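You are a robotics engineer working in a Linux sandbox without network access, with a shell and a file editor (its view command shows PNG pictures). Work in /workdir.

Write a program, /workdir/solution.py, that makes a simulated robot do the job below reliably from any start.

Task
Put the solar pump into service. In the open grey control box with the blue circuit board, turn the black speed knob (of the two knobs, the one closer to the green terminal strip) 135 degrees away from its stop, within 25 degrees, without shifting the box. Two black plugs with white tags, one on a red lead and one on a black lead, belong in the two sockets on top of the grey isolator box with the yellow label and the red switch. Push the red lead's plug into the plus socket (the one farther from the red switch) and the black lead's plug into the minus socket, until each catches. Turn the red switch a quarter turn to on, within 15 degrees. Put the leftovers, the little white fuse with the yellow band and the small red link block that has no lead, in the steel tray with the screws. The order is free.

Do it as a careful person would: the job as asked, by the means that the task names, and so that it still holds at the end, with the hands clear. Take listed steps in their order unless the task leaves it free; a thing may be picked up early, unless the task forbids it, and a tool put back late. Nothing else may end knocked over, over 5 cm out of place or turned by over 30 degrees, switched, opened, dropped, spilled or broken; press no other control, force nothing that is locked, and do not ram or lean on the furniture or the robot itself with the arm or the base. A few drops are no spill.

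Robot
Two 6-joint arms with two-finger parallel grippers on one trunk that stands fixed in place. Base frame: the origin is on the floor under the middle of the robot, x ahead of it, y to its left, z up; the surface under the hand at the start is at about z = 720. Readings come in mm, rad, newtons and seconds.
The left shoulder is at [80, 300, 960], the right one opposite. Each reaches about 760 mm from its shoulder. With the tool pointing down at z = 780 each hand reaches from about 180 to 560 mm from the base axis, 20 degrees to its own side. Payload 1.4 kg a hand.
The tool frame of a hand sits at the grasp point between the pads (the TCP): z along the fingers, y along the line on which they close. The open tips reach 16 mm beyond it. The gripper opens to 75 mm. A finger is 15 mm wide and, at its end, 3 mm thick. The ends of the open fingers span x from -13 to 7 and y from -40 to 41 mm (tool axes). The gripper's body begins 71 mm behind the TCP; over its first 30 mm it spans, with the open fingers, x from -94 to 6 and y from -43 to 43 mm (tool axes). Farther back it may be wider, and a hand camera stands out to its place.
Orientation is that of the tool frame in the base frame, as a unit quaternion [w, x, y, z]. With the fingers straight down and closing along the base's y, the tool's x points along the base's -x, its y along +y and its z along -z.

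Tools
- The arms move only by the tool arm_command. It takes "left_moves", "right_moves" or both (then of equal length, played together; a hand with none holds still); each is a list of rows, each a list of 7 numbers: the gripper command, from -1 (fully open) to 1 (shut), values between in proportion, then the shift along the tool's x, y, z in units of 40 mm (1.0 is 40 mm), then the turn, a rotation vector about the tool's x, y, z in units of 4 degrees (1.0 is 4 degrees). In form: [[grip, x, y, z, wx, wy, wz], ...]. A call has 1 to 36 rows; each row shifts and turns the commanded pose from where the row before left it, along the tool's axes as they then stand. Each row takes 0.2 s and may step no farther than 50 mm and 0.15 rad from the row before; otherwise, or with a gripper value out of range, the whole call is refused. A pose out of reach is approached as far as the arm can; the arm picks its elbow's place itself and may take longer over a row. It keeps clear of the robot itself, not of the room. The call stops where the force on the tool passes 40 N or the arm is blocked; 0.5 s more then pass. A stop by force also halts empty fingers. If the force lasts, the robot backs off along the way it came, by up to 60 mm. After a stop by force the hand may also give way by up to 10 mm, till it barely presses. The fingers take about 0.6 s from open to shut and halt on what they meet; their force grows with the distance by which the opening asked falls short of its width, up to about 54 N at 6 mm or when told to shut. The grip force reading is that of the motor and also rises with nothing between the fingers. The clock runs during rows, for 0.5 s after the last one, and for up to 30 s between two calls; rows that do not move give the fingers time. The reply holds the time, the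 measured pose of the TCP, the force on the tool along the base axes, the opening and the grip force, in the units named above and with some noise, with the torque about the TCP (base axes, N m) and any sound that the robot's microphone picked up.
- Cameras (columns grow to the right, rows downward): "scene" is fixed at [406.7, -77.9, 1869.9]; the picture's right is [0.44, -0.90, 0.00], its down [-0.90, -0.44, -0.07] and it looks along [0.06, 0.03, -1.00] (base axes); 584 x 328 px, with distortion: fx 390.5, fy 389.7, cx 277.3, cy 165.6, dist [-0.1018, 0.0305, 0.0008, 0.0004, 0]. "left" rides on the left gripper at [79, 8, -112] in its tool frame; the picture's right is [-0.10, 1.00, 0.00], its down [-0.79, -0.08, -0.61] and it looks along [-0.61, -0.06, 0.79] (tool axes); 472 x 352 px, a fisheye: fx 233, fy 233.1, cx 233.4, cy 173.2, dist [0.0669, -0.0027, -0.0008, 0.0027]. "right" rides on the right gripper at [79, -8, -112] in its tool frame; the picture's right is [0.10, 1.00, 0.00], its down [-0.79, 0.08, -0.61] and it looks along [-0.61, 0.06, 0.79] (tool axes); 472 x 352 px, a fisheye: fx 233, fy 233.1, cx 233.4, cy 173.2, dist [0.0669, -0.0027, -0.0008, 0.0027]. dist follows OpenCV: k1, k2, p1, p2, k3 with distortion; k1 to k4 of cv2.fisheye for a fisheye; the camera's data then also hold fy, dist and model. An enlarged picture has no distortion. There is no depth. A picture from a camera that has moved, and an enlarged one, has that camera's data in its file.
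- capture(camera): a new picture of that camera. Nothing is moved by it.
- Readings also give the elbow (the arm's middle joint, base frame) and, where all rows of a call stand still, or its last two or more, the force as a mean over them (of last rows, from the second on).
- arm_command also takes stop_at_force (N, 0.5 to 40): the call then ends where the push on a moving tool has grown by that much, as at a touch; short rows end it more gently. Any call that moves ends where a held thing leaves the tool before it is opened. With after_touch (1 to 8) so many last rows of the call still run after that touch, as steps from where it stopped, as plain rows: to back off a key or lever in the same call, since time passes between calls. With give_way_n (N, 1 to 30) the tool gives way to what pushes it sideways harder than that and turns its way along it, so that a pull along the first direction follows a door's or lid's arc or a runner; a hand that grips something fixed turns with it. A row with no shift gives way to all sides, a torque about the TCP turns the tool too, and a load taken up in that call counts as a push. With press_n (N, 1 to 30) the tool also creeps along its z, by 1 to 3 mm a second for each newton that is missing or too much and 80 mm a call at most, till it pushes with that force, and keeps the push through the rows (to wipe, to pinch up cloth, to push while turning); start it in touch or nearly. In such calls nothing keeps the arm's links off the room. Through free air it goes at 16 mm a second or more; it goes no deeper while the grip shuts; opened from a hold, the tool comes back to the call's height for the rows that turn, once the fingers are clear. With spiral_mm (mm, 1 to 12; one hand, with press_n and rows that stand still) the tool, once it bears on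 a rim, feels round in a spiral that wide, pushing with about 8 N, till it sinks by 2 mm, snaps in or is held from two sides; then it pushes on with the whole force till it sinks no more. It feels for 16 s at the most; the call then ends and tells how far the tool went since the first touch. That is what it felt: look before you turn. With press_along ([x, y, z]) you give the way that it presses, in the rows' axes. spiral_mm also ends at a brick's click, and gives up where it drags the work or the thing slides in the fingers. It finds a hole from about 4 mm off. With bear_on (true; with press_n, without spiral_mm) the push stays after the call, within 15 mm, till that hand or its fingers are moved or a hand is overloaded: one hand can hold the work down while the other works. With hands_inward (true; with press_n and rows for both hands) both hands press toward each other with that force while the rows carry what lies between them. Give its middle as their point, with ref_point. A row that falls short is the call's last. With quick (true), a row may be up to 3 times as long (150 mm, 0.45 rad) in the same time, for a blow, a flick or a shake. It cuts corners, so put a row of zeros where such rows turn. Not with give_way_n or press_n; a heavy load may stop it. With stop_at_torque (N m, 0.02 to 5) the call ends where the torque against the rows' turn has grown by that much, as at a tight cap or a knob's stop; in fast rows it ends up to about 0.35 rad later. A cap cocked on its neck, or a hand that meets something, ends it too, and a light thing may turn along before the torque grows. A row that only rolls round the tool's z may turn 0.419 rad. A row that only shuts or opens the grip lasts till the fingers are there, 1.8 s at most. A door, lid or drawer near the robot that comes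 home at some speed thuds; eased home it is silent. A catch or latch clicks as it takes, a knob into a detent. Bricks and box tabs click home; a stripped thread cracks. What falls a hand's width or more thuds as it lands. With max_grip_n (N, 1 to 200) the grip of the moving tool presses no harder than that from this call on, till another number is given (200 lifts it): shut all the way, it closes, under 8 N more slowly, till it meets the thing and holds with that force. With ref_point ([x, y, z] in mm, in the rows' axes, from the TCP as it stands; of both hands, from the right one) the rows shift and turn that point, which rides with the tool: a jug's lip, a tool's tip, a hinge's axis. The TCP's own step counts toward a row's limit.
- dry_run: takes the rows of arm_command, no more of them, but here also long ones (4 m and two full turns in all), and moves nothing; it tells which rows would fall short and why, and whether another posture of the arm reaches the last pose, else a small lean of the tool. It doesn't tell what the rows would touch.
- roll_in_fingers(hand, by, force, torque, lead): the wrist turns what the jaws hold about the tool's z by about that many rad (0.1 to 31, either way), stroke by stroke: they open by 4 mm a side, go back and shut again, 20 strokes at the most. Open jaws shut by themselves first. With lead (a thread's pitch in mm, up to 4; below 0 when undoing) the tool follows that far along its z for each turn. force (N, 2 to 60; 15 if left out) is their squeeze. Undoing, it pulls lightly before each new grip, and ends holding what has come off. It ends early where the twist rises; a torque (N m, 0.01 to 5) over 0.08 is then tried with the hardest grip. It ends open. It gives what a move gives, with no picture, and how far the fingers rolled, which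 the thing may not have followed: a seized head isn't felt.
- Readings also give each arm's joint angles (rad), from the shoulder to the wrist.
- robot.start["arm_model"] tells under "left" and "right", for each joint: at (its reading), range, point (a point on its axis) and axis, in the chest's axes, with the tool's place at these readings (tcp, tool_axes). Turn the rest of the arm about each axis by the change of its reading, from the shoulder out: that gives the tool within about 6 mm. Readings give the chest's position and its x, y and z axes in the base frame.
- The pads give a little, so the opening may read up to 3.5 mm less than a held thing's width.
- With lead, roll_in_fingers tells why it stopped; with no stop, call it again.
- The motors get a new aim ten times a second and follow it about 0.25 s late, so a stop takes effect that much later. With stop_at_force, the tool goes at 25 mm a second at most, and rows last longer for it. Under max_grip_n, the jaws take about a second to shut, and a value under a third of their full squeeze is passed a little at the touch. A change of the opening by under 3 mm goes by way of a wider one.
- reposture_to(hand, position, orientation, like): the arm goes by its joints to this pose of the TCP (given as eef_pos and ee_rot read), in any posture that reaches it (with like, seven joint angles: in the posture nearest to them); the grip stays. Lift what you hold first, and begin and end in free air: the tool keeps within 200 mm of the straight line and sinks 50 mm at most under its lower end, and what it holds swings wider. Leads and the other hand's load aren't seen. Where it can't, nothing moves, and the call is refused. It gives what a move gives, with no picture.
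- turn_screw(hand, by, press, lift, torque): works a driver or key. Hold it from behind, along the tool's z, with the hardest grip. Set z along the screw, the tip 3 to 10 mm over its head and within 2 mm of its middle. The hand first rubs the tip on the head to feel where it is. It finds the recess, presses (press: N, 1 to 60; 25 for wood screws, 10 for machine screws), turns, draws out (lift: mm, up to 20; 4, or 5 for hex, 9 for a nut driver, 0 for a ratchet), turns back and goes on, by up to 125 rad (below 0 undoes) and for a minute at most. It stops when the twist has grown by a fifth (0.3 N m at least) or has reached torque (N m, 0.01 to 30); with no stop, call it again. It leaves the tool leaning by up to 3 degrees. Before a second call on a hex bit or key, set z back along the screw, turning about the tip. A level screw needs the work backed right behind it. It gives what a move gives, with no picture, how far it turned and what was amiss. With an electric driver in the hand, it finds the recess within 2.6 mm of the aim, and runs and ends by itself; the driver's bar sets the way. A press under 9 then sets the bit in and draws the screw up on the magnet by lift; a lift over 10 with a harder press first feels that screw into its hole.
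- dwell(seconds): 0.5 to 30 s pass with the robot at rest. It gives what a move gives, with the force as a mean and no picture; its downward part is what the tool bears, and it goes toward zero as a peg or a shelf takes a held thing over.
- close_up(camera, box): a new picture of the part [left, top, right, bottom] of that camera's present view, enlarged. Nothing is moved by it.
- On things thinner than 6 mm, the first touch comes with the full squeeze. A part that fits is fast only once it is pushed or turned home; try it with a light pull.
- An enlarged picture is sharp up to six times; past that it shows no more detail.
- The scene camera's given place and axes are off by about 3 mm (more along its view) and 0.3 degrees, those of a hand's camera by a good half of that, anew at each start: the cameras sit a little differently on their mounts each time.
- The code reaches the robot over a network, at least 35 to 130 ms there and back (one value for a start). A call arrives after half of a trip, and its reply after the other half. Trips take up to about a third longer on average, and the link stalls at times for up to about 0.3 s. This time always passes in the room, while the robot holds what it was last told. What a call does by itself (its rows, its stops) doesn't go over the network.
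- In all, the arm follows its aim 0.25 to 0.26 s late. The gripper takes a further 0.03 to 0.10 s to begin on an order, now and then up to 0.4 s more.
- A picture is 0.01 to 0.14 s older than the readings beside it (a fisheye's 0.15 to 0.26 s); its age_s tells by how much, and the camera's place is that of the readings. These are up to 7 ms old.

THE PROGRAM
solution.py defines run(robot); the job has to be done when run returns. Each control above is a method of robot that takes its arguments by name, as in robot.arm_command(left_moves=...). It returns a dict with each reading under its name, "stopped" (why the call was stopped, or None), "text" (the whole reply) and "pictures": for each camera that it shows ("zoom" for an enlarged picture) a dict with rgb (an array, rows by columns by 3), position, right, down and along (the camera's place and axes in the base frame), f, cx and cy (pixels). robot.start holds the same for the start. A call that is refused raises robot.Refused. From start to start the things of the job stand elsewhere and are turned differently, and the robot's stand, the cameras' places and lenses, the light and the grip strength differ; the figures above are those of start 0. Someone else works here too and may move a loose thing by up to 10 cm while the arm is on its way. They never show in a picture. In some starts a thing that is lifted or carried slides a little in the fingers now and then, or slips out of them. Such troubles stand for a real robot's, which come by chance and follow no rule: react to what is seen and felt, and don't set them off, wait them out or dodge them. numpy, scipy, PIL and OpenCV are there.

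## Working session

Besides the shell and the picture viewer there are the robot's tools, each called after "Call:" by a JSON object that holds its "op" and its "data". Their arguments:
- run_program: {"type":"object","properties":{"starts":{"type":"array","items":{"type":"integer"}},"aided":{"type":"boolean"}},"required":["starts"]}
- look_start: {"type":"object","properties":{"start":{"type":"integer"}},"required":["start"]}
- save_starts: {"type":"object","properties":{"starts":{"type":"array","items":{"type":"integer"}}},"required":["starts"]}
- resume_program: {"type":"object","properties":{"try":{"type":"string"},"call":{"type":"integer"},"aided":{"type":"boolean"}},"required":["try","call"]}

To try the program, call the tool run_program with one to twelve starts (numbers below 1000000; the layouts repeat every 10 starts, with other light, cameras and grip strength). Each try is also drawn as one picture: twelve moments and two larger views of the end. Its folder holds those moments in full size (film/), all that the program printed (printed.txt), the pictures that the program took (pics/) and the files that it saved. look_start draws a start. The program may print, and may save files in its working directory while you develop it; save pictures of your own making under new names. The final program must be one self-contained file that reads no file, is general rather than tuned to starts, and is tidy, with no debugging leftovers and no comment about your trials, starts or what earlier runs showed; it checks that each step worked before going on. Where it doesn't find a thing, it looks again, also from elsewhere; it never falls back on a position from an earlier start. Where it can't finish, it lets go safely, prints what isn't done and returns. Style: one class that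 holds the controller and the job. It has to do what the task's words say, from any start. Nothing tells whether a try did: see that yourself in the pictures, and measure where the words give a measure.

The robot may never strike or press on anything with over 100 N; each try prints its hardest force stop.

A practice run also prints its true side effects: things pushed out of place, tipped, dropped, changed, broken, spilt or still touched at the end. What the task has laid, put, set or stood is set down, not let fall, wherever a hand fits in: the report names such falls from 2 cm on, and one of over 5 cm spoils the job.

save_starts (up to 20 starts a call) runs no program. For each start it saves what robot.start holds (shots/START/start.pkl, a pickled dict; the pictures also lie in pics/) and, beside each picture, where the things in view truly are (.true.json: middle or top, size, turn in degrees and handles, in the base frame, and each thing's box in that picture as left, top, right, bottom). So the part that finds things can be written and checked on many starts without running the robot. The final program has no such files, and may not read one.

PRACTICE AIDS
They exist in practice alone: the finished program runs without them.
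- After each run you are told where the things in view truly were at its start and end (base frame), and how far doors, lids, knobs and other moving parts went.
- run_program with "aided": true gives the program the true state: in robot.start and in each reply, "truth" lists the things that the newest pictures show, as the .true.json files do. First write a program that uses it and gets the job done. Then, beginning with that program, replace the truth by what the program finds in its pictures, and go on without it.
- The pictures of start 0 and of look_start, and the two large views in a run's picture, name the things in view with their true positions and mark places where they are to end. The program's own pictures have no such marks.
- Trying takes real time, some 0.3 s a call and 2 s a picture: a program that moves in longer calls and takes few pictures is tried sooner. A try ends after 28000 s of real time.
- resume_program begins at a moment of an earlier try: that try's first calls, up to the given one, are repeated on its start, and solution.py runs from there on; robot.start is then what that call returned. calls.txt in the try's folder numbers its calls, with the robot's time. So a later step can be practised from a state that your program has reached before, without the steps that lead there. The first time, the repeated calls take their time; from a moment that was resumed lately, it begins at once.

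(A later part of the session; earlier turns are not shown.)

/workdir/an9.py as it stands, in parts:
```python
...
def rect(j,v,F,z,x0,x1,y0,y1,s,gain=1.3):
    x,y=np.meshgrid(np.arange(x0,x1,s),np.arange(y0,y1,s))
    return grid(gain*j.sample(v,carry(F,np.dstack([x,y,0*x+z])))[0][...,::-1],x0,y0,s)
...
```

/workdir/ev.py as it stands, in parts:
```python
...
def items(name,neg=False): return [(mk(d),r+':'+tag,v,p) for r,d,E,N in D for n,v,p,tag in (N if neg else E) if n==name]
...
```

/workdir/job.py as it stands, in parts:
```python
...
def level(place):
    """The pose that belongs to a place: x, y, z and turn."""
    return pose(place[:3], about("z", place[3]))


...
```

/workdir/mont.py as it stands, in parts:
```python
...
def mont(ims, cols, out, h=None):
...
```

```bash
cd /workdir; cat src/40_handle.py src/50_job.py
```

```text
    # ---------------------------------------------------------------- picking and placing

    @staticmethod
    def grip(thing, flip, lean, side=0.0):
        """The tool's pose in a thing's frame, with the fingers across it and their tips just over the bench."""
        axes = about("x", side) @ pointing(flip, lean)
        half = thing.width / 2 + 9
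        lowest = min((axes @ [x, y, 0])[2] for x in (-7.5, 7.5) for y in (-half, half))
        depth = (thing.hold[2] + lowest) / -axes[2, 2]
        return pose(thing.hold - axes @ [-1, 0, FINGER_TIP - depth], axes)

    @staticmethod
    def turned(thing, place, degrees):
        """The pose of a thing that is turned about the point at which it is held."""
        return level(place) @ pose(thing.hold, about("z", degrees)) @ pose(np.negative(thing.hold))

    @staticmethod
    def backed_off(tool):
        return shifted(tool, 25 * UP - 75 * tool[:3, 2])

    def pick_ups(self, thing, place, hands=HANDS, leans=None):
        """The ways to pick a thing up, the plainest first. The closing fingers take up a little skew."""
        leans = leans or [(flip, lean) for flip in (0, 180) for lean in range(-30, 50, 10)]
        ways = [Record(hand=hand, hold=self.grip(thing, flip, lean, side), skew=skew,
                       cost=abs(lean) / 10 + abs(side) / 3 + abs(skew) / 5)
                for hand in hands for flip, lean in leans for side in (0, -8, 8) for skew in (0, -12, 12)]
        for way in sorted(ways, key=lambda way: way.cost):
            tool = self.turned(thing, place, way.skew) @ way.hold
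            if self.reaches(way.hand, tool, shifted(tool, 30 * UP), self.backed_off(tool), margin=0.06):
                yield way

    def first_reached(self, hand, hold, goals):
        """The first of some goals at which a hand can set down what it holds, or None."""
        for goal in goals:
            tool = level(goal.place) @ hold
            if self.reaches(hand, tool, shifted(tool, 40 * UP), margin=0.06):
                return goal
        return None

    def plan(self, thing, place, goals):
        """The cheapest way to pick a thing up that lets it be set down at one of the goals, or None."""
        best, cost = None, np.inf
        for way in self.pick_ups(thing, place):
            if way.cost + goals[0].cost >= cost:
                break
            goal = self.first_reached(way.hand, way.hold, [goal for goal in goals if way.cost + goal.cost < cost])
            if goal:
                best, cost = way, way.cost + goal.cost
        return best

    def holds(self, hand, thing):
        return -4.0 < self.opening(hand) - thing.width < 3.5

    def check_load(self, hand):
        arm = self.arms[hand]
        if not self.holds(hand, arm.load):
            thing, arm.load = arm.load, None
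            raise RuntimeError(f"the {thing.name} slipped from the fingers")

    def pick(self, thing, place, way):
        hand, arm = way.hand, self.arms[way.hand]
        self.park(other(hand))
        self.open_to(hand, FULL_OPENING)
        self.travel(hand, self.backed_off(self.turned(thing, place, way.skew) @ way.hold))
        sighting = self.recognise(thing, self.zoom(hand, carry(level(place), thing.middle), thing.radius + 25), place, 20)
        turn = sighting and wrap(sighting.place[3] - place[3], thing.symmetry)
        if not sighting or abs(turn) > 8:
            raise RuntimeError(f"the {thing.name} has moved")
        tool = self.turned(thing, np.r_[sighting.place[:3], place[3] + turn], way.skew) @ way.hold
        for clearance in (17, 9):
            self.open_to(hand, thing.width + clearance)
            self.approach(hand, tool, 28 * UP)
            if self.tool(hand)[2, 3] - tool[2, 3] < 5.5:
                break
        self.close(hand, thing.squeeze)
        if not self.holds(hand, thing):
            self.open_to(hand, thing.width + 12)
            self.line(hand, shifted(tool, 50 * UP))
            raise RuntimeError(f"the fingers missed the {thing.name}")
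        arm.load, arm.hold = thing, way.hold
        self.line(hand, shifted(tool, 50 * UP), step=10)
        self.check_load(hand)

    def put_down(self, hand, place):
        arm = self.arms[hand]
        thing, tool = arm.load, level(place) @ arm.hold
        self.travel(hand, shifted(tool, 45 * UP), 70)
        self.places[thing.name] = place
        self.check_load(hand)
        self.approach(hand, tool, 28 * UP)
        self.open_to(hand, thing.width + 6)
        self.line(hand, shifted(tool, 50 * UP), step=8)

    def clutter(self, view, points):
        """How much a view's brightness changes between neighbours in a grid of points."""
        rgb, valid = self.sample(view, points)
        grey = blur(np.log(rgb + np.float32(12)).mean(2), 0.8)
        return np.where(valid, np.minimum(np.hypot(*np.gradient(grey)), 0.15), 0.05)

    def free_spots(self, thing):
        """Places on the open bench between the arms, in every direction, the emptiest first."""
        middle = np.array([340.0, 0.0, BENCH])
        view, goals = self.zoom("scene", middle, 170), []
        known = [carry(level(self.places[item.name]), item.middle) for item in (FUSE, LINK, TRAY, RED_PLUG, BLACK_PLUG)
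                 if item.name in self.places and item.name != thing.name]
        patch = np.dstack([*np.mgrid[-50:51:2, -50:51:2], np.zeros((51, 51))])
        for spot in [middle + (x, y, 0) for x in (-30, 10, 50) for y in range(-120, 121, 40)]:
            crowding = sum(max(0.0, 130 - np.linalg.norm((spot - place)[:2])) for place in known) / 10
            cost = crowding + 100 * self.clutter(view, spot + patch).mean() + abs(spot[1]) / 100
            goals.append(Record(spot=spot, cost=cost))
        return [Record(place=np.r_[goal.spot - thing.hold[0] * heading(turn), turn], cost=goal.cost)
                for goal in sorted(goals, key=lambda goal: goal.cost)[:4] for turn in range(0, 360, 20)]

    def restage(self, thing, place, suits):
        """Moves a thing to a free spot that suits the next step."""
        goals = [goal for goal in self.free_spots(thing) if suits(goal.place)]
        for goal in goals:
            goal.cost += abs(wrap(goal.place[3] - place[3])) / 40
        goals.sort(key=lambda goal: goal.cost)
        way = goals and self.plan(thing, place, goals)
        if not way:
            raise RuntimeError(f"the {thing.name} is out of reach")
        self.pick(thing, place, way)
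        self.put_down(way.hand, self.first_reached(way.hand, way.hold, goals).place)

    def let_go(self):
        """Sets down whatever is still held and takes the fingers out of the way."""
        for hand, arm in self.arms.items():
            if arm.load and self.holds(hand, arm.load):
                goal = self.first_reached(hand, arm.hold, self.free_spots(arm.load))
                if goal:
                    self.travel(hand, shifted(level(goal.place) @ arm.hold, 100 * UP))
                    self.put_down(hand, goal.place)
            if not arm.parked:
                self.open_to(hand, max(self.opening(hand), 26.0))
                self.line(hand, shifted(self.tool(hand), 30 * UP - 30 * self.tool(hand)[:3, 2]))

    # ---------------------------------------------------------------- the leftovers

    def slots(self, thing, tray):
        """Places for a thing along the tray's long sides, the freest first."""
        goals, frame = [], level(tray.place)
        first, last = thing.ends
        taken = [carry(np.linalg.inv(frame) @ level(self.places[item.name]), np.outer(item.ends, [1, 0, 0]))
                 for item in (FUSE, LINK) if item is not thing and item.name in self.places]
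        strip = np.dstack([*np.mgrid[-40:40:115j, 17:27:15j], np.full((115, 15), 8)])
        crowding = {side: self.clutter(tray.view, carry(frame, strip * [1, side, 1])).mean() for side in (-1, 1)}
        for side in (-1, 1):
            narrow = crowding[side] > crowding[-side]
            for facing in (-1, 1):
                for x in (-43 - first, -(first + last) / 2, 43 - last):
                    ends = np.sort(facing * (x + np.array(thing.ends)))
                    if any(0 < side * item[:, 1].mean() < 45 and ends[0] < item[:, 0].max() + 2
                           and ends[1] > item[:, 0].min() - 2 for item in taken):
                        continue
                    spot = carry(frame, [facing * x, side * (32.5 + 3 * narrow - thing.width / 2), 7 + 7 * narrow])
                    goals.append(Record(place=np.r_[spot, tray.place[3] + 90 - 90 * facing],
                                        cost=6 * narrow + 2 * (abs(ends.mean()) < 5)))
        return sorted(goals, key=lambda goal: goal.cost)

    def in_tray(self, place, tray):
        x, y, _ = carry(np.linalg.inv(level(tray.place)), place[:3])
        return abs(x) < 45 and abs(y) < 39

    def clear_away(self, thing):
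        for _ in range(4):
            tray, place = self.find(TRAY), self.find(thing).place
            if self.in_tray(place, tray):
                return
            slots = self.slots(thing, tray)
            way = self.plan(thing, place, slots)
            if not way:
                self.restage(thing, place, lambda spot: self.plan(thing, spot, slots))
                continue
            self.pick(thing, place, way)
            slot = self.first_reached(way.hand, way.hold, self.slots(thing, self.find(TRAY)))
            if not slot:
                raise RuntimeError("the tray has moved out of reach")
            self.put_down(way.hand, slot.place)
        raise RuntimeError(f"the {thing.name} did not stay in the tray")

    # ---------------------------------------------------------------- the knob

    def twist_knob(self, place, degrees):
        """Turns the speed knob clockwise in short strokes, since the box's wall leaves the fingers little room."""
        hand, frame = "left", level(place)

        def grasp(roll, lean):
            along = unit(np.array([np.tan(np.radians(lean)), -np.tan(np.radians(10)), -1.0]))
            across = unit(np.cross(along, heading(roll - 90)))
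            axes = np.c_[np.cross(across, along), across, along]
            return frame @ pose(KNOBS.seed.at - 5 * UP - axes @ [2, 0, 11], axes)

        lean = next((lean for lean in (20, 25, 30, 35) if self.reaches(
            hand, grasp(24, lean), grasp(-8, lean), margin=0.05)), None)
        if lean is None:
            raise RuntimeError("the knob is out of reach")
        strokes = int(abs(degrees) / 36) + 1
        first, last = (grasp(8 + side * 0.44 * degrees / strokes, lean) for side in (1, -1))
        self.open_to(hand, 23)
        self.travel(hand, shifted(first, -60 * first[:3, 2]))
        self.approach(hand, first, -50 * first[:3, 2])
        for stroke in range(strokes):
            if stroke:
                self.line(hand, first, step=25)
            if not 8 < self.close(hand, 15) < 20:
                raise RuntimeError("the fingers missed the knob")
            self.line(hand, last, step=20)
            self.open_to(hand, 23)
        self.line(hand, shifted(last, -60 * last[:3, 2]), step=10)

    def set_knob(self):
        for _ in range(5):
            sighting = self.find(KNOBS)
            pointer = self.pointer_angle(sighting)
            if self.knob_stop is None:
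                self.knob_stop = pointer
            missing = wrap(KNOB_TURN - (self.knob_stop - pointer))
            if abs(missing) < 10:
                return
            self.twist_knob(sighting.place, missing)
        raise RuntimeError("the knob did not follow")

    # ---------------------------------------------------------------- the switch

    def switch_angle(self, sighting):
        """How far the switch is turned toward on; its mark faces the box's front when it is off."""
        mark = self.fit(SWITCH_MARK, sighting.view, sighting.place, [3, 3, 0, 180], count=8000)
        if mark.score < SWITCH_MARK.good:
            raise RuntimeError("the switch's mark was not seen")
        return wrap(mark.place[3] - sighting.place[3] - 180)

    def turn_switch(self, place, start):
        """Turns the switch partly by swinging the hand, which keeps the gripper's body off the plugs."""
        hand = "right"

        def grasp(angle, tilt):
            swing = min(0.7 * angle, 45.0)
            axes = pointing(swing, tilt, -bearing(heading(angle - swing) * [np.cos(np.radians(tilt)), 1, 0]))
            return level(place) @ pose(81 * UP - 8 * axes[:, 2], axes)

        tilt = next((tilt for tilt in range(50, 65, 3) if self.reaches(hand, grasp(0, tilt), grasp(90, tilt))), None)
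        if tilt is None:
            raise RuntimeError("the switch is out of reach")
        first = grasp(start, tilt)
        self.open_to(hand, 32)
        self.travel(hand, shifted(first, 35 * UP - 20 * first[:3, 2]), 130)
        self.approach(hand, first, 20 * UP - 20 * first[:3, 2])
        if not 6 < self.close(hand, 40) < 22:
            raise RuntimeError("the fingers missed the switch")
        for angle in np.arange(start + 10, 110, 10):
            self.line(hand, grasp(angle, tilt))
            if angle > 60 and "click" in self.reading["text"]:
                break
        self.open_to(hand, 36)
        self.line(hand, shifted(self.tool(hand), 20 * UP - 60 * self.tool(hand)[:3, 2]), step=10)

    def switch_on(self):
        for _ in range(4):
            sighting = self.find(ISOLATOR)
            angle = self.switch_angle(sighting)
            if abs(angle - SWITCH_TURN) < 9:
                return
            self.turn_switch(sighting.place, np.clip(angle, 0, 70))
        raise RuntimeError("the switch did not follow")

    # ---------------------------------------------------------------- the plugs

    def find_sockets(self):
        """For each lead its socket's frame: at the middle of the mouth, with x pointing away from the right arm."""
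        isolator, matings = self.find(ISOLATOR), {}
        for lead, offset in SOCKET_PLACES.items():
            guess = carry(level(isolator.place), offset)
            sighting = self.recognise(SOCKET, self.look(guess, 30, "right"), np.r_[guess, 0], 15)
            mouth = sighting.place[:3] + SOCKET.seed.at if sighting else guess
            socket = pose(mouth, about("z", self.outward("right", mouth)))
            matings[lead] = Record(socket=socket, hold=None, caught=False)
        return matings

    def way_to_plug(self, plug, place):
        """A way for the right hand to take a plug so that it can stand it in a socket, or None."""
        return next(self.pick_ups(plug, place, ["right"], [(180, -22)]), None)

    def fetch_plug(self, plug):
        def suits(spot):
            ways = (self.way_to_plug(plug, spot + [0, 0, 0, turn]) for turn in (0, -15, 15))
            return all(way and way.cost < 3 for way in ways)

        for _ in range(3):
            place = self.find(plug).place
            way = self.way_to_plug(plug, place)
            if way:
                return self.pick(plug, place, way)
            self.restage(plug, place, suits)
        raise RuntimeError(f"the {plug.name} could not be laid within reach")

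    @staticmethod
    def standing(mating, tip, lean=0.0, nod=0.0):
        """The right tool's pose that holds the plug upright with its tip at a point of the socket's frame."""
        return mating.socket @ pose(tip, about("x", lean) @ about("y", nod) @ UPRIGHT) @ mating.hold

    def tip_at(self, mating):
        """Where the held plug's tip is in the socket's frame."""
        return (np.linalg.inv(mating.socket) @ self.tool("right") @ np.linalg.inv(mating.hold))[:3, 3]

    def pushing(self, mating, tip, force, lean=0.0, nod=0.0):
        return self.aim_with("right", self.standing(mating, tip, lean, nod), carry(mating.socket, tip),
                             mating.socket[:3, :3] @ force)

    def watch_socket(self, socket, azimuth=-52):
        """Takes the left hand's camera to where it sees a socket from the side."""
        point = socket[:3, 3] + 25 * UP
        for turn in range(0, 30, 7):
            goal = self.viewpoint("left", point, 320, azimuth + turn - self.outward("left", point), 55)
            if goal is not None:
                self.open_to("left", FULL_OPENING)
                return self.travel("left", goal, 200)
        raise RuntimeError("the socket cannot be watched")

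    def plug_stands(self, socket):
        """Whether a plug stands in a socket."""
        for azimuth in (-52, -40, -60):
            self.watch_socket(socket, azimuth)
            view = self.zoom("left", socket[:3, 3] + 40 * UP, 62)
            if self.recognise(SOCKET, view, np.r_[socket[:3, 3], 0], 20):
                return False
            if self.side_fit(STANDING_PLUG, view, socket @ pose(-8 * UP, UPRIGHT), [8, 8, 0, 15])[0] > STANDING_PLUG.good:
                return True
            self.park("right")
        raise RuntimeError("the socket was not seen")

    def sight_plug(self, mating):
        """The socket's mouth and the plug's pose from the views of both hands, or None."""
        plug, mouth = self.tool("right") @ np.linalg.inv(mating.hold), mating.socket[:3, 3]
        mouths, tips, normals = [], [], []
        for hand, spread in (("left", [14, 18, 0, 25]), ("right", [12, 4, 0, 0])):
            view = self.zoom(hand, (mouth + plug[:3, 3]) / 2 + 10 * UP, 55)
            ring_seen = self.recognise(SOCKET, view, np.r_[mouth, 0], 20)
            if not ring_seen:
                return None
            score, outline = self.side_fit(HELD_PLUG, view, plug, spread)
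            if score < HELD_PLUG.good:
                return None
            eye = self.eye(view)[:3, 3]
            mouths.append((eye, ring_seen.place[:3] + SOCKET.seed.at))
            tips.append((eye, outline[:3, 3]))
            normals.append(np.cross(outline[:3, 3] - eye, outline[:3, 0]))
        along = unit(np.cross(*normals))
        swing = np.cross(plug[:3, 0], along * np.sign(along @ plug[:3, 0]))
        return meeting_point(mouths), pose(meeting_point(tips), rotation(swing) @ plug[:3, :3])

    def gauge_plug(self, mating):
        """Measures how the plug sits in the fingers and where the socket is, until the two agree with the aim."""
        planned = np.linalg.inv(PLUG_AXIS) @ self.arms["right"].hold
        for height in (52, 52, 60, 45, 56):
            self.line("right", self.standing(mating, (0, 0, height)))
            self.check_load("right")
            seen = self.sight_plug(mating)
            if seen:
                before, mating.socket = mating.hold, pose(seen[0], mating.socket[:3, :3])
                mating.hold = np.linalg.inv(seen[1]) @ self.tool("right")
                shift, turn = gap(np.linalg.inv(mating.hold), np.linalg.inv(planned))
                if shift > 25 or turn > 22:
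                    break
                if gap(np.linalg.inv(mating.hold), np.linalg.inv(before))[0] < 3:
                    return
        raise RuntimeError("the plug sits badly in the fingers")

    def enter(self, mating):
        """Feels the plug into a socket: tilted, its tip is drawn over the mouth until it dips in, then stood up."""
        hand, phases = "right", np.arange(16) * np.pi / 4
        self.line(hand, self.standing(mating, (-3, 0, 16), nod=12), step=8)
        self.settle(hand, self.standing(mating, (-2, 0, 5), nod=12))
        self.send(hand, [self.pushing(mating, (-3, 0, z), (0, 0, -push), nod=12)
                         for z, push in ((2, 0), (0, 0.5), (0, 1.5), (0, 2))])
        self.send(hand, [self.pushing(mating, (min(0, phase - 3), 0, -1),
                                      (min(2.5, 0.4 * phase), 0.8 * np.sin(phase), -3), nod=12) for phase in phases])
        tip = np.r_[self.tip_at(mating)[:2], -1.5]
        self.send(hand, [self.pushing(mating, tip, (2.5 * share, 0.8 * np.sin(phase), -4), nod=12 * share)
                         for phase, share in zip(phases, np.linspace(1, 0, 16))])
        self.wiggle(mating, -6, -6, -3)
        return self.tip_at(mating)[2] < -2.0

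    def wiggle(self, mating, first, last, after):
        """Rocks the plug about its tip while the upward force goes from first to last, and ends with after."""
        tip, phases = self.tip_at(mating) + UP, np.arange(24) * np.pi / 4
        aims = [self.pushing(mating, tip, force * UP, 2 * np.sin(phase), 2 * np.cos(phase))
                for phase, force in zip(phases, np.linspace(first, last, 24))]
        self.send("right", aims + [self.pushing(mating, tip, after * UP)])

    def seat(self, mating):
        """Pushes the plug in until it snaps; if nothing is heard, a light pull tells whether it has caught."""
        snaps = self.snaps
        for force in (16, 22, 26, 30):
            self.wiggle(mating, -4, -force, -3)
            if self.snaps > snaps:
                mating.caught = True
                return True
        tip = self.tip_at(mating)
        self.send("right", [self.pushing(mating, tip, force * UP) for force in range(-2, 8)])
        mating.caught = tip[2] < -6.5 and self.tip_at(mating)[2] - tip[2] < 4
        return mating.caught

    def release_plug(self, mating):
        self.send("right", [self.pushing(mating, self.tip_at(mating) * [0.3, 0.3, 1], -UP)], rest=2)
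        self.open_to("right", 30)
        self.line("right", shifted(self.tool("right"), -70 * self.tool("right")[:3, 2]), step=10)

    def insert(self, plug, mating):
        hand = "right"
        self.fetch_plug(plug)
        mating.hold, mating.caught = np.linalg.inv(PLUG_AXIS) @ self.arms[hand].hold, False
        self.travel(hand, self.standing(mating, (-90, 0, 52)), 110)
        self.places[plug.name] = np.r_[mating.socket[:3, 3] - [90, 0, 0], 0]
        self.check_load(hand)
        self.watch_socket(mating.socket)
        for _ in range(4):
            self.gauge_plug(mating)
            if self.enter(mating) and self.seat(mating):
                del self.places[plug.name]
                return self.release_plug(mating)
            self.wiggle(mating, 0, 3, 0)
            self.line(hand, self.standing(mating, np.r_[self.tip_at(mating)[:2], 25]), step=8)
        raise RuntimeError(f"the {plug.name} did not catch")

    def press_home(self, plug, mating):
        """Takes hold of a plug that stands loose in its socket and seats it."""
        hand, tool = "right", self.standing(mating, -5 * UP)
        self.open_to(hand, 34)
        self.travel(hand, shifted(tool, -70 * tool[:3, 2]), 110)
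        self.approach(hand, tool, -40 * tool[:3, 2])
        self.close(hand, plug.squeeze)
        if self.holds(hand, plug):
            self.seat(mating)
        self.release_plug(mating)

    def plug_in(self, plug):
        self.matings = self.matings or self.find_sockets()
        mating = self.matings[plug.lead]
        for _ in range(4):
            if mating.hold is None or not self.plug_stands(mating.socket):
                self.insert(plug, mating)
            elif mating.caught:
                return
            else:
                self.press_home(plug, mating)
        raise RuntimeError(f"the {plug.name} did not stay in its socket")

    # ---------------------------------------------------------------- the whole job

    def attempt(self, step, *arguments, tries=4):
        """Runs a step until it has worked. Returns what stood in its way last, or None."""
        for _ in range(tries):
            try:
                step(*arguments)
                return None
            except (RuntimeError, self.robot.Refused) as error:
                trouble = str(error)
                if step != self.let_go:
                    self.attempt(self.let_go, tries=2)
        return trouble

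    def run(self):
        self.attempt(self.calibrate)
        for task, *step in (("put the fuse in the tray", self.clear_away, FUSE),
                            ("put the link block in the tray", self.clear_away, LINK),
                            ("turn the speed knob", self.set_knob),
                            ("push the red lead's plug in", self.plug_in, RED_PLUG),
                            ("push the black lead's plug in", self.plug_in, BLACK_PLUG),
                            ("turn the switch on", self.switch_on),
                            ("check the red lead's plug", self.plug_in, RED_PLUG),
                            ("check the black lead's plug", self.plug_in, BLACK_PLUG)):
            trouble = self.attempt(*step)
            print(f"Not done: {task} ({trouble})." if trouble else f"Done: {task}.")
        self.attempt(self.park, *HANDS)


def run(robot):
    PumpJob(robot).run()
```

```bash
cd /workdir; for f in harness.py devjob.py ev.py t6.py sh1.py mkds.py seen.py sub.py lg.sh; do echo "=== $f"; cat $f; done; sed -n 1,200p an9.py; nproc; free -g
```

```text
=== harness.py
import copy, sys, os, pickle, time, traceback, glob
sys.path.insert(0,'/workdir')
import numpy as np, cv2
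import job
from job import *
np.set_printoptions(precision=1,suppress=True,linewidth=200)
class Dev(PumpJob):
    def __init__(s,robot,state=None,at=None):
        s._log=open('log.txt','w'); s.ncalls=0; s.truth={}
        if state:
            s.__dict__.update(pickle.load(open(state,'rb'))); s.robot=robot; upgrade(s)
            if at:
                s.ncalls=at; s.reading=robot.start
                for h in HANDS: s.arms[h].aim,s.arms[h].grip=s.trace[at][h]
                if 'more' in s.trace[at]:
                    A,L,s.places,s.matings,s.knob_stop=s.trace[at]['more']
                    for h in HANDS: s.arms[h].__dict__.update(A[h]); s.arms[h].load={t.name:t for t in (FUSE,LINK,RED_PLUG,BLACK_PLUG)}.get(L[h])
                s.seen=[x for x in s.__dict__.get('seen',[]) if x[4]<=at]; s.allviews=[]
        else:
            PumpJob.__init__(s,robot); s.note(robot.start)
    def note(s,r):
        for t in r.get('truth') or []: s.truth[t['name']]=t
    def P(s,*a): print(s.ncalls,*a,file=s._log,flush=True)
    def call(s,c,**k):
        s.ncalls+=1
        r=PumpJob.call(s,c,**k); s.note(r); s.mark()
        extra=[l for l in r['text'].split('\n') if not l.startswith(('left_','right_','chest','t:','taken')) and 'joints allow' not in l and 'times; it has' not in l and l.strip() and (r['stopped'] or 'stops so far' not in l)]
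        if extra: s.P('  >>',c,' | '.join(extra)[:330])
        return r
    def mark(s): s.__dict__.setdefault('trace',{})[s.ncalls]={'more':copy.deepcopy(({h:{k:getattr(s.arms[h],k) for k in ('sag','hold','parked','adrift')} for h in HANDS},{h:s.arms[h].load and s.arms[h].load.name for h in HANDS},s.places,s.matings,s.knob_stop)),**{h:(s.arms[h].aim.copy(),s.arms[h].grip) for h in HANDS}}
    def make_view(s,c,p):
        v=PumpJob.make_view(s,c,p); v.call=s.ncalls; v.truth=dict(s.truth); s.__dict__.setdefault('allviews',[]).append(v); return v
    def send(s,*a,**k):
        r=PumpJob.send(s,*a,**k); s.mark(); return r
    def save(s,name):
        pickle.dump({k:v for k,v in s.__dict__.items() if k not in('robot','_log','dbg')},open(name+'.pkl','wb')); s.P('saved',name)
    def T(s,n): return np.array(s.truth[n]['centre'],float)
    def show(s,h,tag=''):
        T=s.tool(h); s.P(tag,h,T[:3,3],'z',np.round(T[:3,2],3).tolist(),'F',s.reading[h+'_force'],'w',s.opening(h))
PumpJob.bench=BENCH
def upgrade(j):
    if len(j.room)==7: j.levelling=pose(-j.room[6]*UP); j.room=j.room[:6]
    for k,v in (('places',{}),('matings',{}),('knob_stop',None),('snaps',0),('random',np.random.default_rng(0))): j.__dict__.setdefault(k,v)
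    for a in j.arms.values():
        for k,v in (('sag',np.zeros(6)),('load',None),('hold',None),('parked',False),('adrift',False)): a.__dict__.setdefault(k,v)
    for v in j.views+[v for l in j.__dict__.get('shots',{}).values() for v in l if v]: v.__dict__.setdefault('opening',75.)
def offline(path):
    j=Dev.__new__(Dev); j.__dict__.update(pickle.load(open(path,'rb'))); j._log=sys.stdout; j.random=np.random.default_rng(0); upgrade(j)
    f=os.path.dirname(path)+'/recal.dat'
    if os.path.exists(f):
        E,j.room,j.levelling,plays=pickle.load(open(f,'rb'))
        for h in HANDS: j.arms[h].errors=E[h]
        for v,p in zip(j.views,plays): v.play=p
    return j
def last(n=1): return sorted(glob.glob('/workdir/runs/*'))[-n]
def vray(j,v,uv):
    p=v.picture; E=j.eye(v); d=E[:3,:3]@[(uv[0]-p['cx'])/p['f'],(uv[1]-p['cy'])/p['f'],1]; return E[:3,3],unit(d)
def vtri(j,obs):
    A=np.zeros((3,3));b=np.zeros(3);R=[vray(j,v,uv) for v,uv in obs]
    for o,d in R: M=np.eye(3)-np.outer(d,d);A+=M;b+=M@o
    X=np.linalg.solve(A,b); return X,max(np.linalg.norm(np.cross(X-o,d)) for o,d in R).round(1)
def draw_top(t,step=10):
    im=t.rgb[...,::-1].copy(); im[~t.valid]//=3
    for k in (0,1):
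        for c in np.arange(np.ceil(t.origin[k]/step)*step,t.origin[k]+t.scale*im.shape[1-k],step):
            u=int(round((c-t.origin[k])/t.scale))
            cv2.line(im,*(((u,0),(u,6)) if k==0 else ((0,u),(6,u))),(0,255,255))
            if c%(2*step)==0: cv2.putText(im,str(int(c)),(u-12,18) if k==0 else (8,u+4),0,0.35,(0,255,255))
    return im
def logsettle(s,h,g,tol=0.8,tries=6):
    np.set_printoptions(precision=2)
    for i in range(tries):
        q=s.joints(h); l0=s.aimed_joints(h)-q; need=s.solve(h,g@np.linalg.inv(s.tool(h))@s.true_chain(h,q)[0],q)[0]-q
        d=PumpJob.settle(s,h,g,tol,1); q1=s.joints(h)
        s.P('  lead',np.degrees(l0),'need',np.degrees(need),'aim',np.degrees(s.aimed_joints(h)-q),'moved',np.degrees(q1-q),round(d,1))
        if d<tol: break
    np.set_printoptions(precision=1); return d
Trouble=RuntimeError
=== devjob.py
from harness import *
NAMES={'fuse':'yellow-banded suspect fuse','link block':'tank sensor link',"red lead's plug":'plus array plug',"black lead's plug":'minus array plug','tray':'screw tray','knobs':'speed knob','isolator':'isolator switch'}
class Job(Dev):
    def tr(s,n):
        t=s.truth.get(NAMES.get(n,n))
        return t and ' '.join(f"{k[0]}={t[k]}" for k in ('centre','yaw','tilt','now') if k in t).replace('.0','')
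    def recognise(s,thing,view,place,reach):
        r=PumpJob.recognise(s,thing,view,place,reach)
        s.P('see',thing.name,view and view.camera[0],(f'{r.score:.2f} {r.place[[0,1,3]]}' if r else f'NONE near {place[:2]}'),'|',s.tr(thing.name))
        s.__dict__.setdefault('seen',[]).append((thing.name,view,place,r,s.ncalls)); return r
    def pick(s,thing,place,way):
        s.P('pick',thing.name,way.hand,np.round(way.hold[:3,2],2).tolist(),way.skew); PumpJob.pick(s,thing,place,way); s.P('picked w',s.opening(way.hand))
    def put_down(s,hand,place):
        s.P('put',hand,place); PumpJob.put_down(s,hand,place)
    def approach(s,hand,goal,*a):
        n=s.ncalls; PumpJob.approach(s,hand,goal,*a); s.P('lowered',s.ncalls-n,'err',s.tool(hand)[:3,3]-goal[:3,3],round(gap(s.tool(hand),goal)[1],1))
    def pointer_angle(s,x):
        a=PumpJob.pointer_angle(s,x); s.P('pointer',round(a),s.tr('pump control box')); return a
    def switch_angle(s,x):
        a=PumpJob.switch_angle(s,x); s.P('switch',round(a)); return a
    def wiggle(s,socket,*a):
        PumpJob.wiggle(s,socket,*a); s.P('wiggle',a,s.tip_at(socket),'w',s.opening('right'))
    def sight_plug(s,m):
        p=s.tool('right')@np.linalg.inv(m.hold); r=PumpJob.sight_plug(s,m)
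        s.P('sight',r and f"mouth {r[0]} tip {r[1][:3,3]} d {r[1][:3,3]-p[:3,3]} ax {57.3*r[1][:2,0]}"); return r
    def side_fit(s,*a):
        r=PumpJob.side_fit(s,*a); s.P('side',a[0].name,a[1].camera[0],round(r[0],2)); s.__dict__.setdefault('sides',[]).append((a[0].name,a[1],a[2],r,s.ncalls)); return r
    def plug_stands(s,m):
        r=PumpJob.plug_stands(s,m); s.P('stands',r,[(t['centre'],t['tilt']) for n,t in s.truth.items() if 'array plug' in n]); return r
    def seat(s,m):
        r=PumpJob.seat(s,m); s.P('seat',r,s.tip_at(m)); return r
    def close(s,hand,f):
        w=PumpJob.close(s,hand,f); s.P('closed',w); return w
    def attempt(s,step,*a,tries=4):
        def f(*a):
            try: step(*a)
            except Exception as e: s.P('TROUBLE',step.__name__,repr(e)); raise
        if step==s.let_go: return PumpJob.attempt(s,step,*a,tries=tries)
        t0=time.time(); r=PumpJob.attempt(s,f,*a,tries=getattr(s,'tries',tries))
        s.P('==',step.__name__,getattr(a[0],'name','') if a else '',r or 'ok',f"{time.time()-t0:.0f}s t={s.reading['t']:.0f}")
        if getattr(s,'saving',True) and step.__name__!='park': s.save(f'c{s.ncalls}')
        return r
    def do(s,names):
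        S={'cal':(s.calibrate,),'fuse':(s.clear_away,FUSE),'link':(s.clear_away,LINK),'knob':(s.set_knob,),'switch':(s.switch_on,),'red':(s.plug_in,RED_PLUG),'black':(s.plug_in,BLACK_PLUG),'park':(s.park,*HANDS)}
        try:
            for n in names.split(): s.attempt(*S[n])
        except Exception: s.P(traceback.format_exc()); s.save('crash')
OFFS={'fuse':(0,0,0),'link block':(0,0,90),"red lead's plug":(-47,0,90),"black lead's plug":(-47,0,90),'tray':(0,0,90),'knobs':(0,0,None),'isolator':(0,0,None)}
def true_place(name,truth,bench=720.):
    t=truth.get(NAMES[name])
    if not t: return None
    x,y,d=OFFS[name]; yaw={'knobs':-11.,'isolator':0.}.get(name) if d is None else t['yaw']+d
    return np.r_[(np.array(t['centre'])-about('z',yaw)@[x,y,0])[:2],bench,yaw]
=== ev.py
from seen import *
from devjob import NAMES
from multiprocessing import Pool
D=pickle.load(open('/workdir/ds_close.pkl','rb'))
def mk(d):
    j=PumpJob.__new__(PumpJob); j.__dict__.update(d); j.random=np.random.default_rng(0); j.places={}; return j
def items(name,neg=False): return [(mk(d),r+':'+tag,v,p) for r,d,E,N in D for n,v,p,tag in (N if neg else E) if n==name]
def err(th,s,p): return np.linalg.norm((carry(level(s.place),th.middle)-carry(level(p),th.middle))[:2]),abs(wrap(s.place[3]-p[3],180 if th.name in('fuse','tray') else 360))
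def one(a):
    name,k,neg=a; j,tag,v,p=items(name,neg)[k]; th=copy.copy(TH[name]); good=th.good; th.good=0.1
    s=j.recognise(th,v,p+(0 if neg else [4,-4,0,4]),30)
    return tag,s and Record(place=s.place,score=s.score,look=s.look.name),s and err(th,s,p)
def evaluate(name,show=True):
    th=TH[name]
    with Pool(2) as P: R=P.map(one,[(name,k,False) for k in range(len(items(name)))]); N=P.map(one,[(name,k,True) for k in range(len(items(name,True)))])
    sc=np.array([s.score if s else 0 for _,s,_ in R]); bad=[k for k,(t,s,e) in enumerate(R) if not s or s.score<th.good+0.05 or e[0]>17 or e[1]>5]
    print(name,len(R),'pct',np.round(100*np.percentile(sc,[0,5,25,50])).tolist(),'good',th.good,'BAD',*[f"{R[k][0]}={sc[k]:.2f}"+(f"/{R[k][2][0]:.0f}mm{R[k][2][1]:.0f}d" if R[k][1] else '') for k in bad[:16]],len(bad),'NEG',sorted([(round(s.score*100),t) for t,s,e in N if s])[::-1][:4])
    return R,bad
if __name__=='__main__':
    for n in TH:
        if n!='socket' and (len(sys.argv)<2 or any(a in n for a in sys.argv[1:])): evaluate(n)
=== t6.py
from sh1 import *
def best(j,T,v,p,n=6000): return j.fit(T,v,p,[12,12,0,8],T.middle,n)
def test(name,T,worst=6,pic=True):
    I=items(name); R=[best(j,T,v,p) for j,t,v,p in I]; sc=np.array([s.score for s in R]); print(T.name,np.round(100*np.percentile(sc,[0,5,25,50])))
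    ims=[]
    for k in np.argsort(sc)[:worst]:
        j,t,v,p=I[k]; print(' ',t,round(sc[k],2),np.round(err(TH[name],R[k],p)),groups(j,T,R[k],T.span)); ims.append(draw(j,T,R[k],T.radius+10,230))
    return ims,dict(zip([i[1] for i in I],sc))
if __name__=='__main__':
    ims,sc=test('fuse',GLARING_FUSE); print({k:round(v,2) for k,v in sc.items() if k[:2] in('19','32','34')})
    ims+=test('tray',TRAY)[0]; mont(ims,6,'v/a.png')
=== sh1.py
from ev import *
def pick(name,tag,neg=False): return next(x for x in items(name,neg) if x[1]==tag)
if __name__=='__main__':
  ims=[]
  for a in sys.argv[1:]:
    n,tags=a.split('=') ; n=next(k for k in TH if k.startswith(n))
    for tag in tags.split(','):
        j,_,v,p=pick(n,tag.strip('-'),tag[0]=='-'); ims.append(cv2.putText(cv2.resize(v.picture['rgb'][...,::-1],(230,230),interpolation=cv2.INTER_AREA),tag,(3,14),0,.5,(255,0,255),2))
  mont(ims,min(6,len(ims)),'v/a.png')
=== mkds.py
from seen import *
from devjob import *
D=[]
def light(j): return {k:j.__dict__[k] for k in ('arms','room','lenses','reading','levelling')}
def strip(v): return Record(**{k:x for k,x in v.__dict__.items() if k not in('truth','marks')})
for r in sorted(glob.glob('runs/031_*')+glob.glob('runs/029_*')+glob.glob('runs/026_*')+glob.glob('runs/025_*')+glob.glob('runs/03[2-9]_*')+glob.glob('runs/0[4-9]?_*')):
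    if not glob.glob(r+'/*.pkl'): continue
    j=load(r); E=[]; N=[]
    if hasattr(j,'data'): E=[(n,strip(v),p*[1,1,0,1]+[0,0,720,0],f'k{k}') for n,v,p,k in j.data]
    else:
        for n,v,pl,res,c in j.seen:
            if not v or n not in NAMES: continue
            p=true_place(n,v.truth,j.bench); t=v.truth.get(NAMES[n])
            if p is None or np.linalg.norm(p[:2]-pl[:2])>40:
                if not any(m==n and np.linalg.norm(q[:2]-pl[:2])<20 for m,_,q,_ in N): N.append((n,strip(v),pl,f'c{c}'))
                continue
            if any(m==n and np.linalg.norm(w.read[:3,3]-v.read[:3,3])<25 and np.linalg.norm(q-p)<5 and w.opening-v.opening<5 for m,w,q,_ in E): continue
            E.append((n,strip(v),p,f'c{c}'))
    for a in j.arms.values(): a.load=None
    D.append((r[-2:] if r[-3]=='t' else r[-3:],light(j),E,N)); print(r[5:],len(E),len(N),end='; ')
pickle.dump(D,open('ds_close.pkl','wb'))
=== seen.py
from an11 import *
TH={t.name:t for t in (FUSE,LINK,RED_PLUG,BLACK_PLUG,TRAY,ISOLATOR,KNOBS,SOCKET)}
def load(p):
    return offline(p if p.endswith('.pkl') else max(glob.glob(p+'/*.pkl'),key=os.path.getmtime))
if __name__=='__main__':
    j=load(sys.argv[1]); want=[int(c) for c in sys.argv[2].split(',')]; ims=[]
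    for n,v,pl,r,c in j.seen:
        if c in want and v:
            th=TH[n]; pl=np.r_[pl[:2],j.bench,pl[3]]
            s=r or max(j.sightings(th,[v],carry(level(pl),th.seed.at),35)+[j.fit(th,v,pl,[8,8,0,10],th.middle,2000)],key=lambda s:s.score)
            print(c,n,round(s.score,2),s.place,groups(j,th,s,th.span),v.truth.get('x'))
            ims+=[cv2.resize(v.picture['rgb'][...,::-1],(250,250)),draw(j,th,s,th.radius+12,250)]
    mont(ims,min(6,len(ims)),'v/a.png')
=== sub.py
def sub(f,*pairs):
    f='/workdir/'+f; s=open(f).read()
    for a,b in zip(pairs[::2],pairs[1::2]):
        assert a in s,a
        s=s.replace(a,b)
    open(f,'w').write(s)
def between(f,a,b,new):
    f='/workdir/'+f; s=open(f).read(); i=s.index(a); k=s.index(b,i) if b else len(s)
    open(f,'w').write(s[:i]+new+s[k:])
=== lg.sh
#!/bin/bash
# brief log of the last N runs
for r in $(ls -d /workdir/runs/* | tail -${1:-1}); do echo "## $(basename $r)"; grep -E "TROUBLE|==|NONE|>>|Traceback|Error|seat|pointer|switch [0-9-]" $r/log.txt | grep -v "see socket l NONE" | sed -E "s/ lead's plug//; s/>> arm_command //; s/RuntimeError//" | cut -c1-${2:-110} | tr '\n' ';'; echo; done
from ds import *
def draw(j,thing,s,r,px=200):
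    v,place=s.view,s.place
    c=carry(level(place),thing.middle); c[2]=j.bench+thing.edges[0,2]; t=j.top_view(v,c[2],2*r/px,c,r); im=t.rgb[:px,:px,::-1].copy()
    P=carry(level(place),thing.edges[:,:3]); P=t.eye+(P-t.eye)*((c[2]-t.eye[2])/(P[:,2]-t.eye[2]))[:,None]
    for p in P: cv2.circle(im,tuple(((p-t.origin)[:2]/t.scale).round().astype(int).tolist()),1,(0,255,0),-1)
    return im
if __name__=='__main__':
  ims=[]
  for j in each():
    p=j.T('speed knob'); o=[]
    for v in j.shots['knob']:
        S=j.sightings(KNOBS,[v],p,70); s=S[0]; o.append(f"{s.score:.2f}/{S[1].score:.2f} {(s.place-np.r_[p,0])[[0,1,3]]} a{j.pointer_angle(s)}")
        if v is j.shots['knob'][0]: ims.append(draw(j,KNOBS,s,50))
    t0=time.time(); S=j.sightings(BOARD,j.views); ok=[np.linalg.norm(s.place[:2]-p[:2])<40 for s in S]
    o.append('| board '+' '.join(f'{s.score*100:.0f}{"*" if k else ""}' for s,k in zip(S[:6],ok))+f' {(S[0].place-np.r_[p,0])[[0,1,3]]} {time.time()-t0:.0f}s')
    for k in ('plus','minus'):
        s=j.sightings(RED_PLUG,j.shots[k])[0]; o.append(f'{k} {s.score:.2f} {s.place[3]%360:.0f} r{j.lead_redness(s):.1f}')
    print(j.name,*o)
  mont(ims,5,'v/a.png')
def grid(im,x0,y0,s,step=10):
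    im=np.clip(im,0,255).astype(np.uint8).copy()
    for c in np.arange(np.ceil(x0/step)*step,x0+s*im.shape[1],step):
        u=int(round((c-x0)/s)); im[::4,min(u,im.shape[1]-1)]=(0,255,255); cv2.putText(im,str(int(c)),(u+2,10),0,.35,(0,255,255))
    for c in np.arange(np.ceil(y0/step)*step,y0+s*im.shape[0],step):
        u=int(round((c-y0)/s)); im[min(u,im.shape[0]-1),::4]=(0,255,255); cv2.putText(im,str(int(c)),(2,u-2),0,.35,(0,255,255))
    return im
def rect(j,v,F,z,x0,x1,y0,y1,s,gain=1.3):
    x,y=np.meshgrid(np.arange(x0,x1,s),np.arange(y0,y1,s))
    return grid(gain*j.sample(v,carry(F,np.dstack([x,y,0*x+z])))[0][...,::-1],x0,y0,s)
def groups(j,thing,s,span=.6,plane=np.eye(4)):
    o=[]
    for g in range(thing.members.shape[1]):
        m=thing.members[:,g]==1; t=Record(edges=thing.edges[m],tints=thing.tints[m],members=np.ones((m.sum(),1)))
        o.append(int(100*j.likeness(t,s.view,s.place[None],span,plane)[0]))
    return o
2
               total        used        free      shared  buff/cache   available
Mem:               3           0           2           0           1           3
Swap:              0           0           0
```

View /workdir/v/a.png

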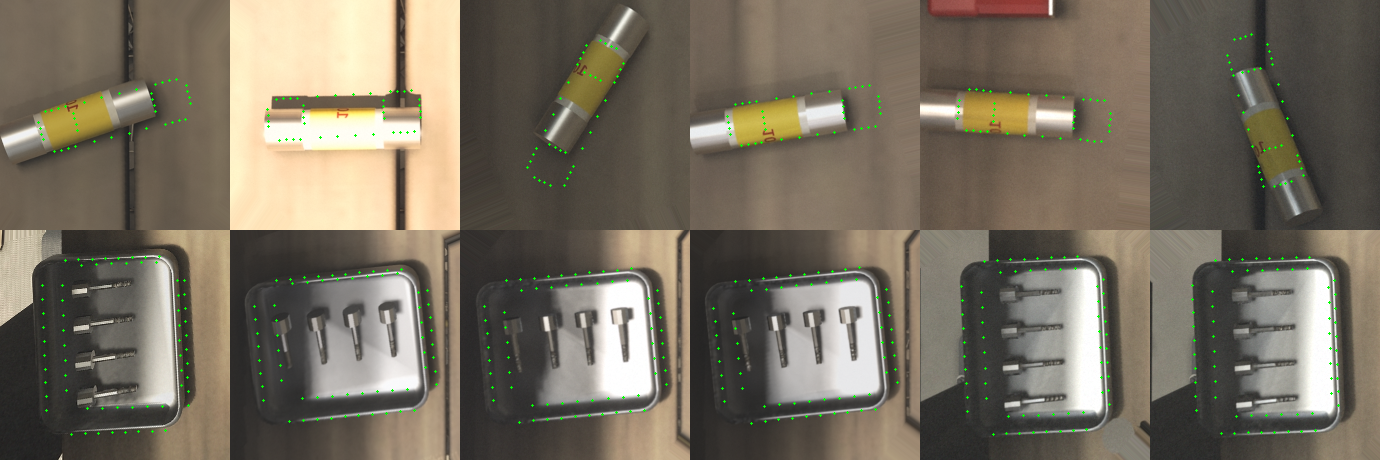

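```bash
cd /workdir; cat > t7.py <<'E'
from sh1 import *
I=items('fuse'); ims=[]
print([t for j,t,v,p in I])
for j,t,v,p in I:
    if t[:2] in('19','32','34'):
        ims.append(cv2.putText(cv2.resize(rect(j,v,level(p),7,-32,32,-20,20,0.2,1.0),(320,200)),t,(3,190),0,.5,(255,0,255),2))
for j,t,v,p in items('link block'):
    if t[:2] in('32',):
        ims.append(cv2.putText(cv2.resize(rect(j,v,level(p),9,-40,40,-25,25,0.25,1.0),(320,200)),t,(3,190),0,.5,(255,0,255),2))
mont(ims,4,'v/a.png')
E
OMP_NUM_THREADS=1 python3 t7.py
```

```text
['10:c68', '10:c73', '10:c101', '11:c86', '11:c91', '11:c122', '12:c88', '12:c93', '12:c121', '13:c90', '13:c95', '13:c126', '14:c88', '14:c93', '14:c122', '15:c89', '15:c95', '15:c135', '16:c89', '16:c95', '16:c121', '18:c88', '18:c93', '18:c121', '19:c87', '23:c88', '23:c93', '23:c123', '30:k0', '30:k1', '30:k2', '31:k0', '31:k1', '31:k2', '32:k0', '32:k1', '32:k2', '33:k0', '33:k1', '33:k2', '34:k0', '34:k1', '34:k2', '35:k0', '35:k1', '35:k2', '36:k0', '36:k1', '36:k2', '37:k0', '37:k1', '37:k2', '38:k0', '38:k1', '38:k2', '39:k0', '39:k1', '39:k2']
```

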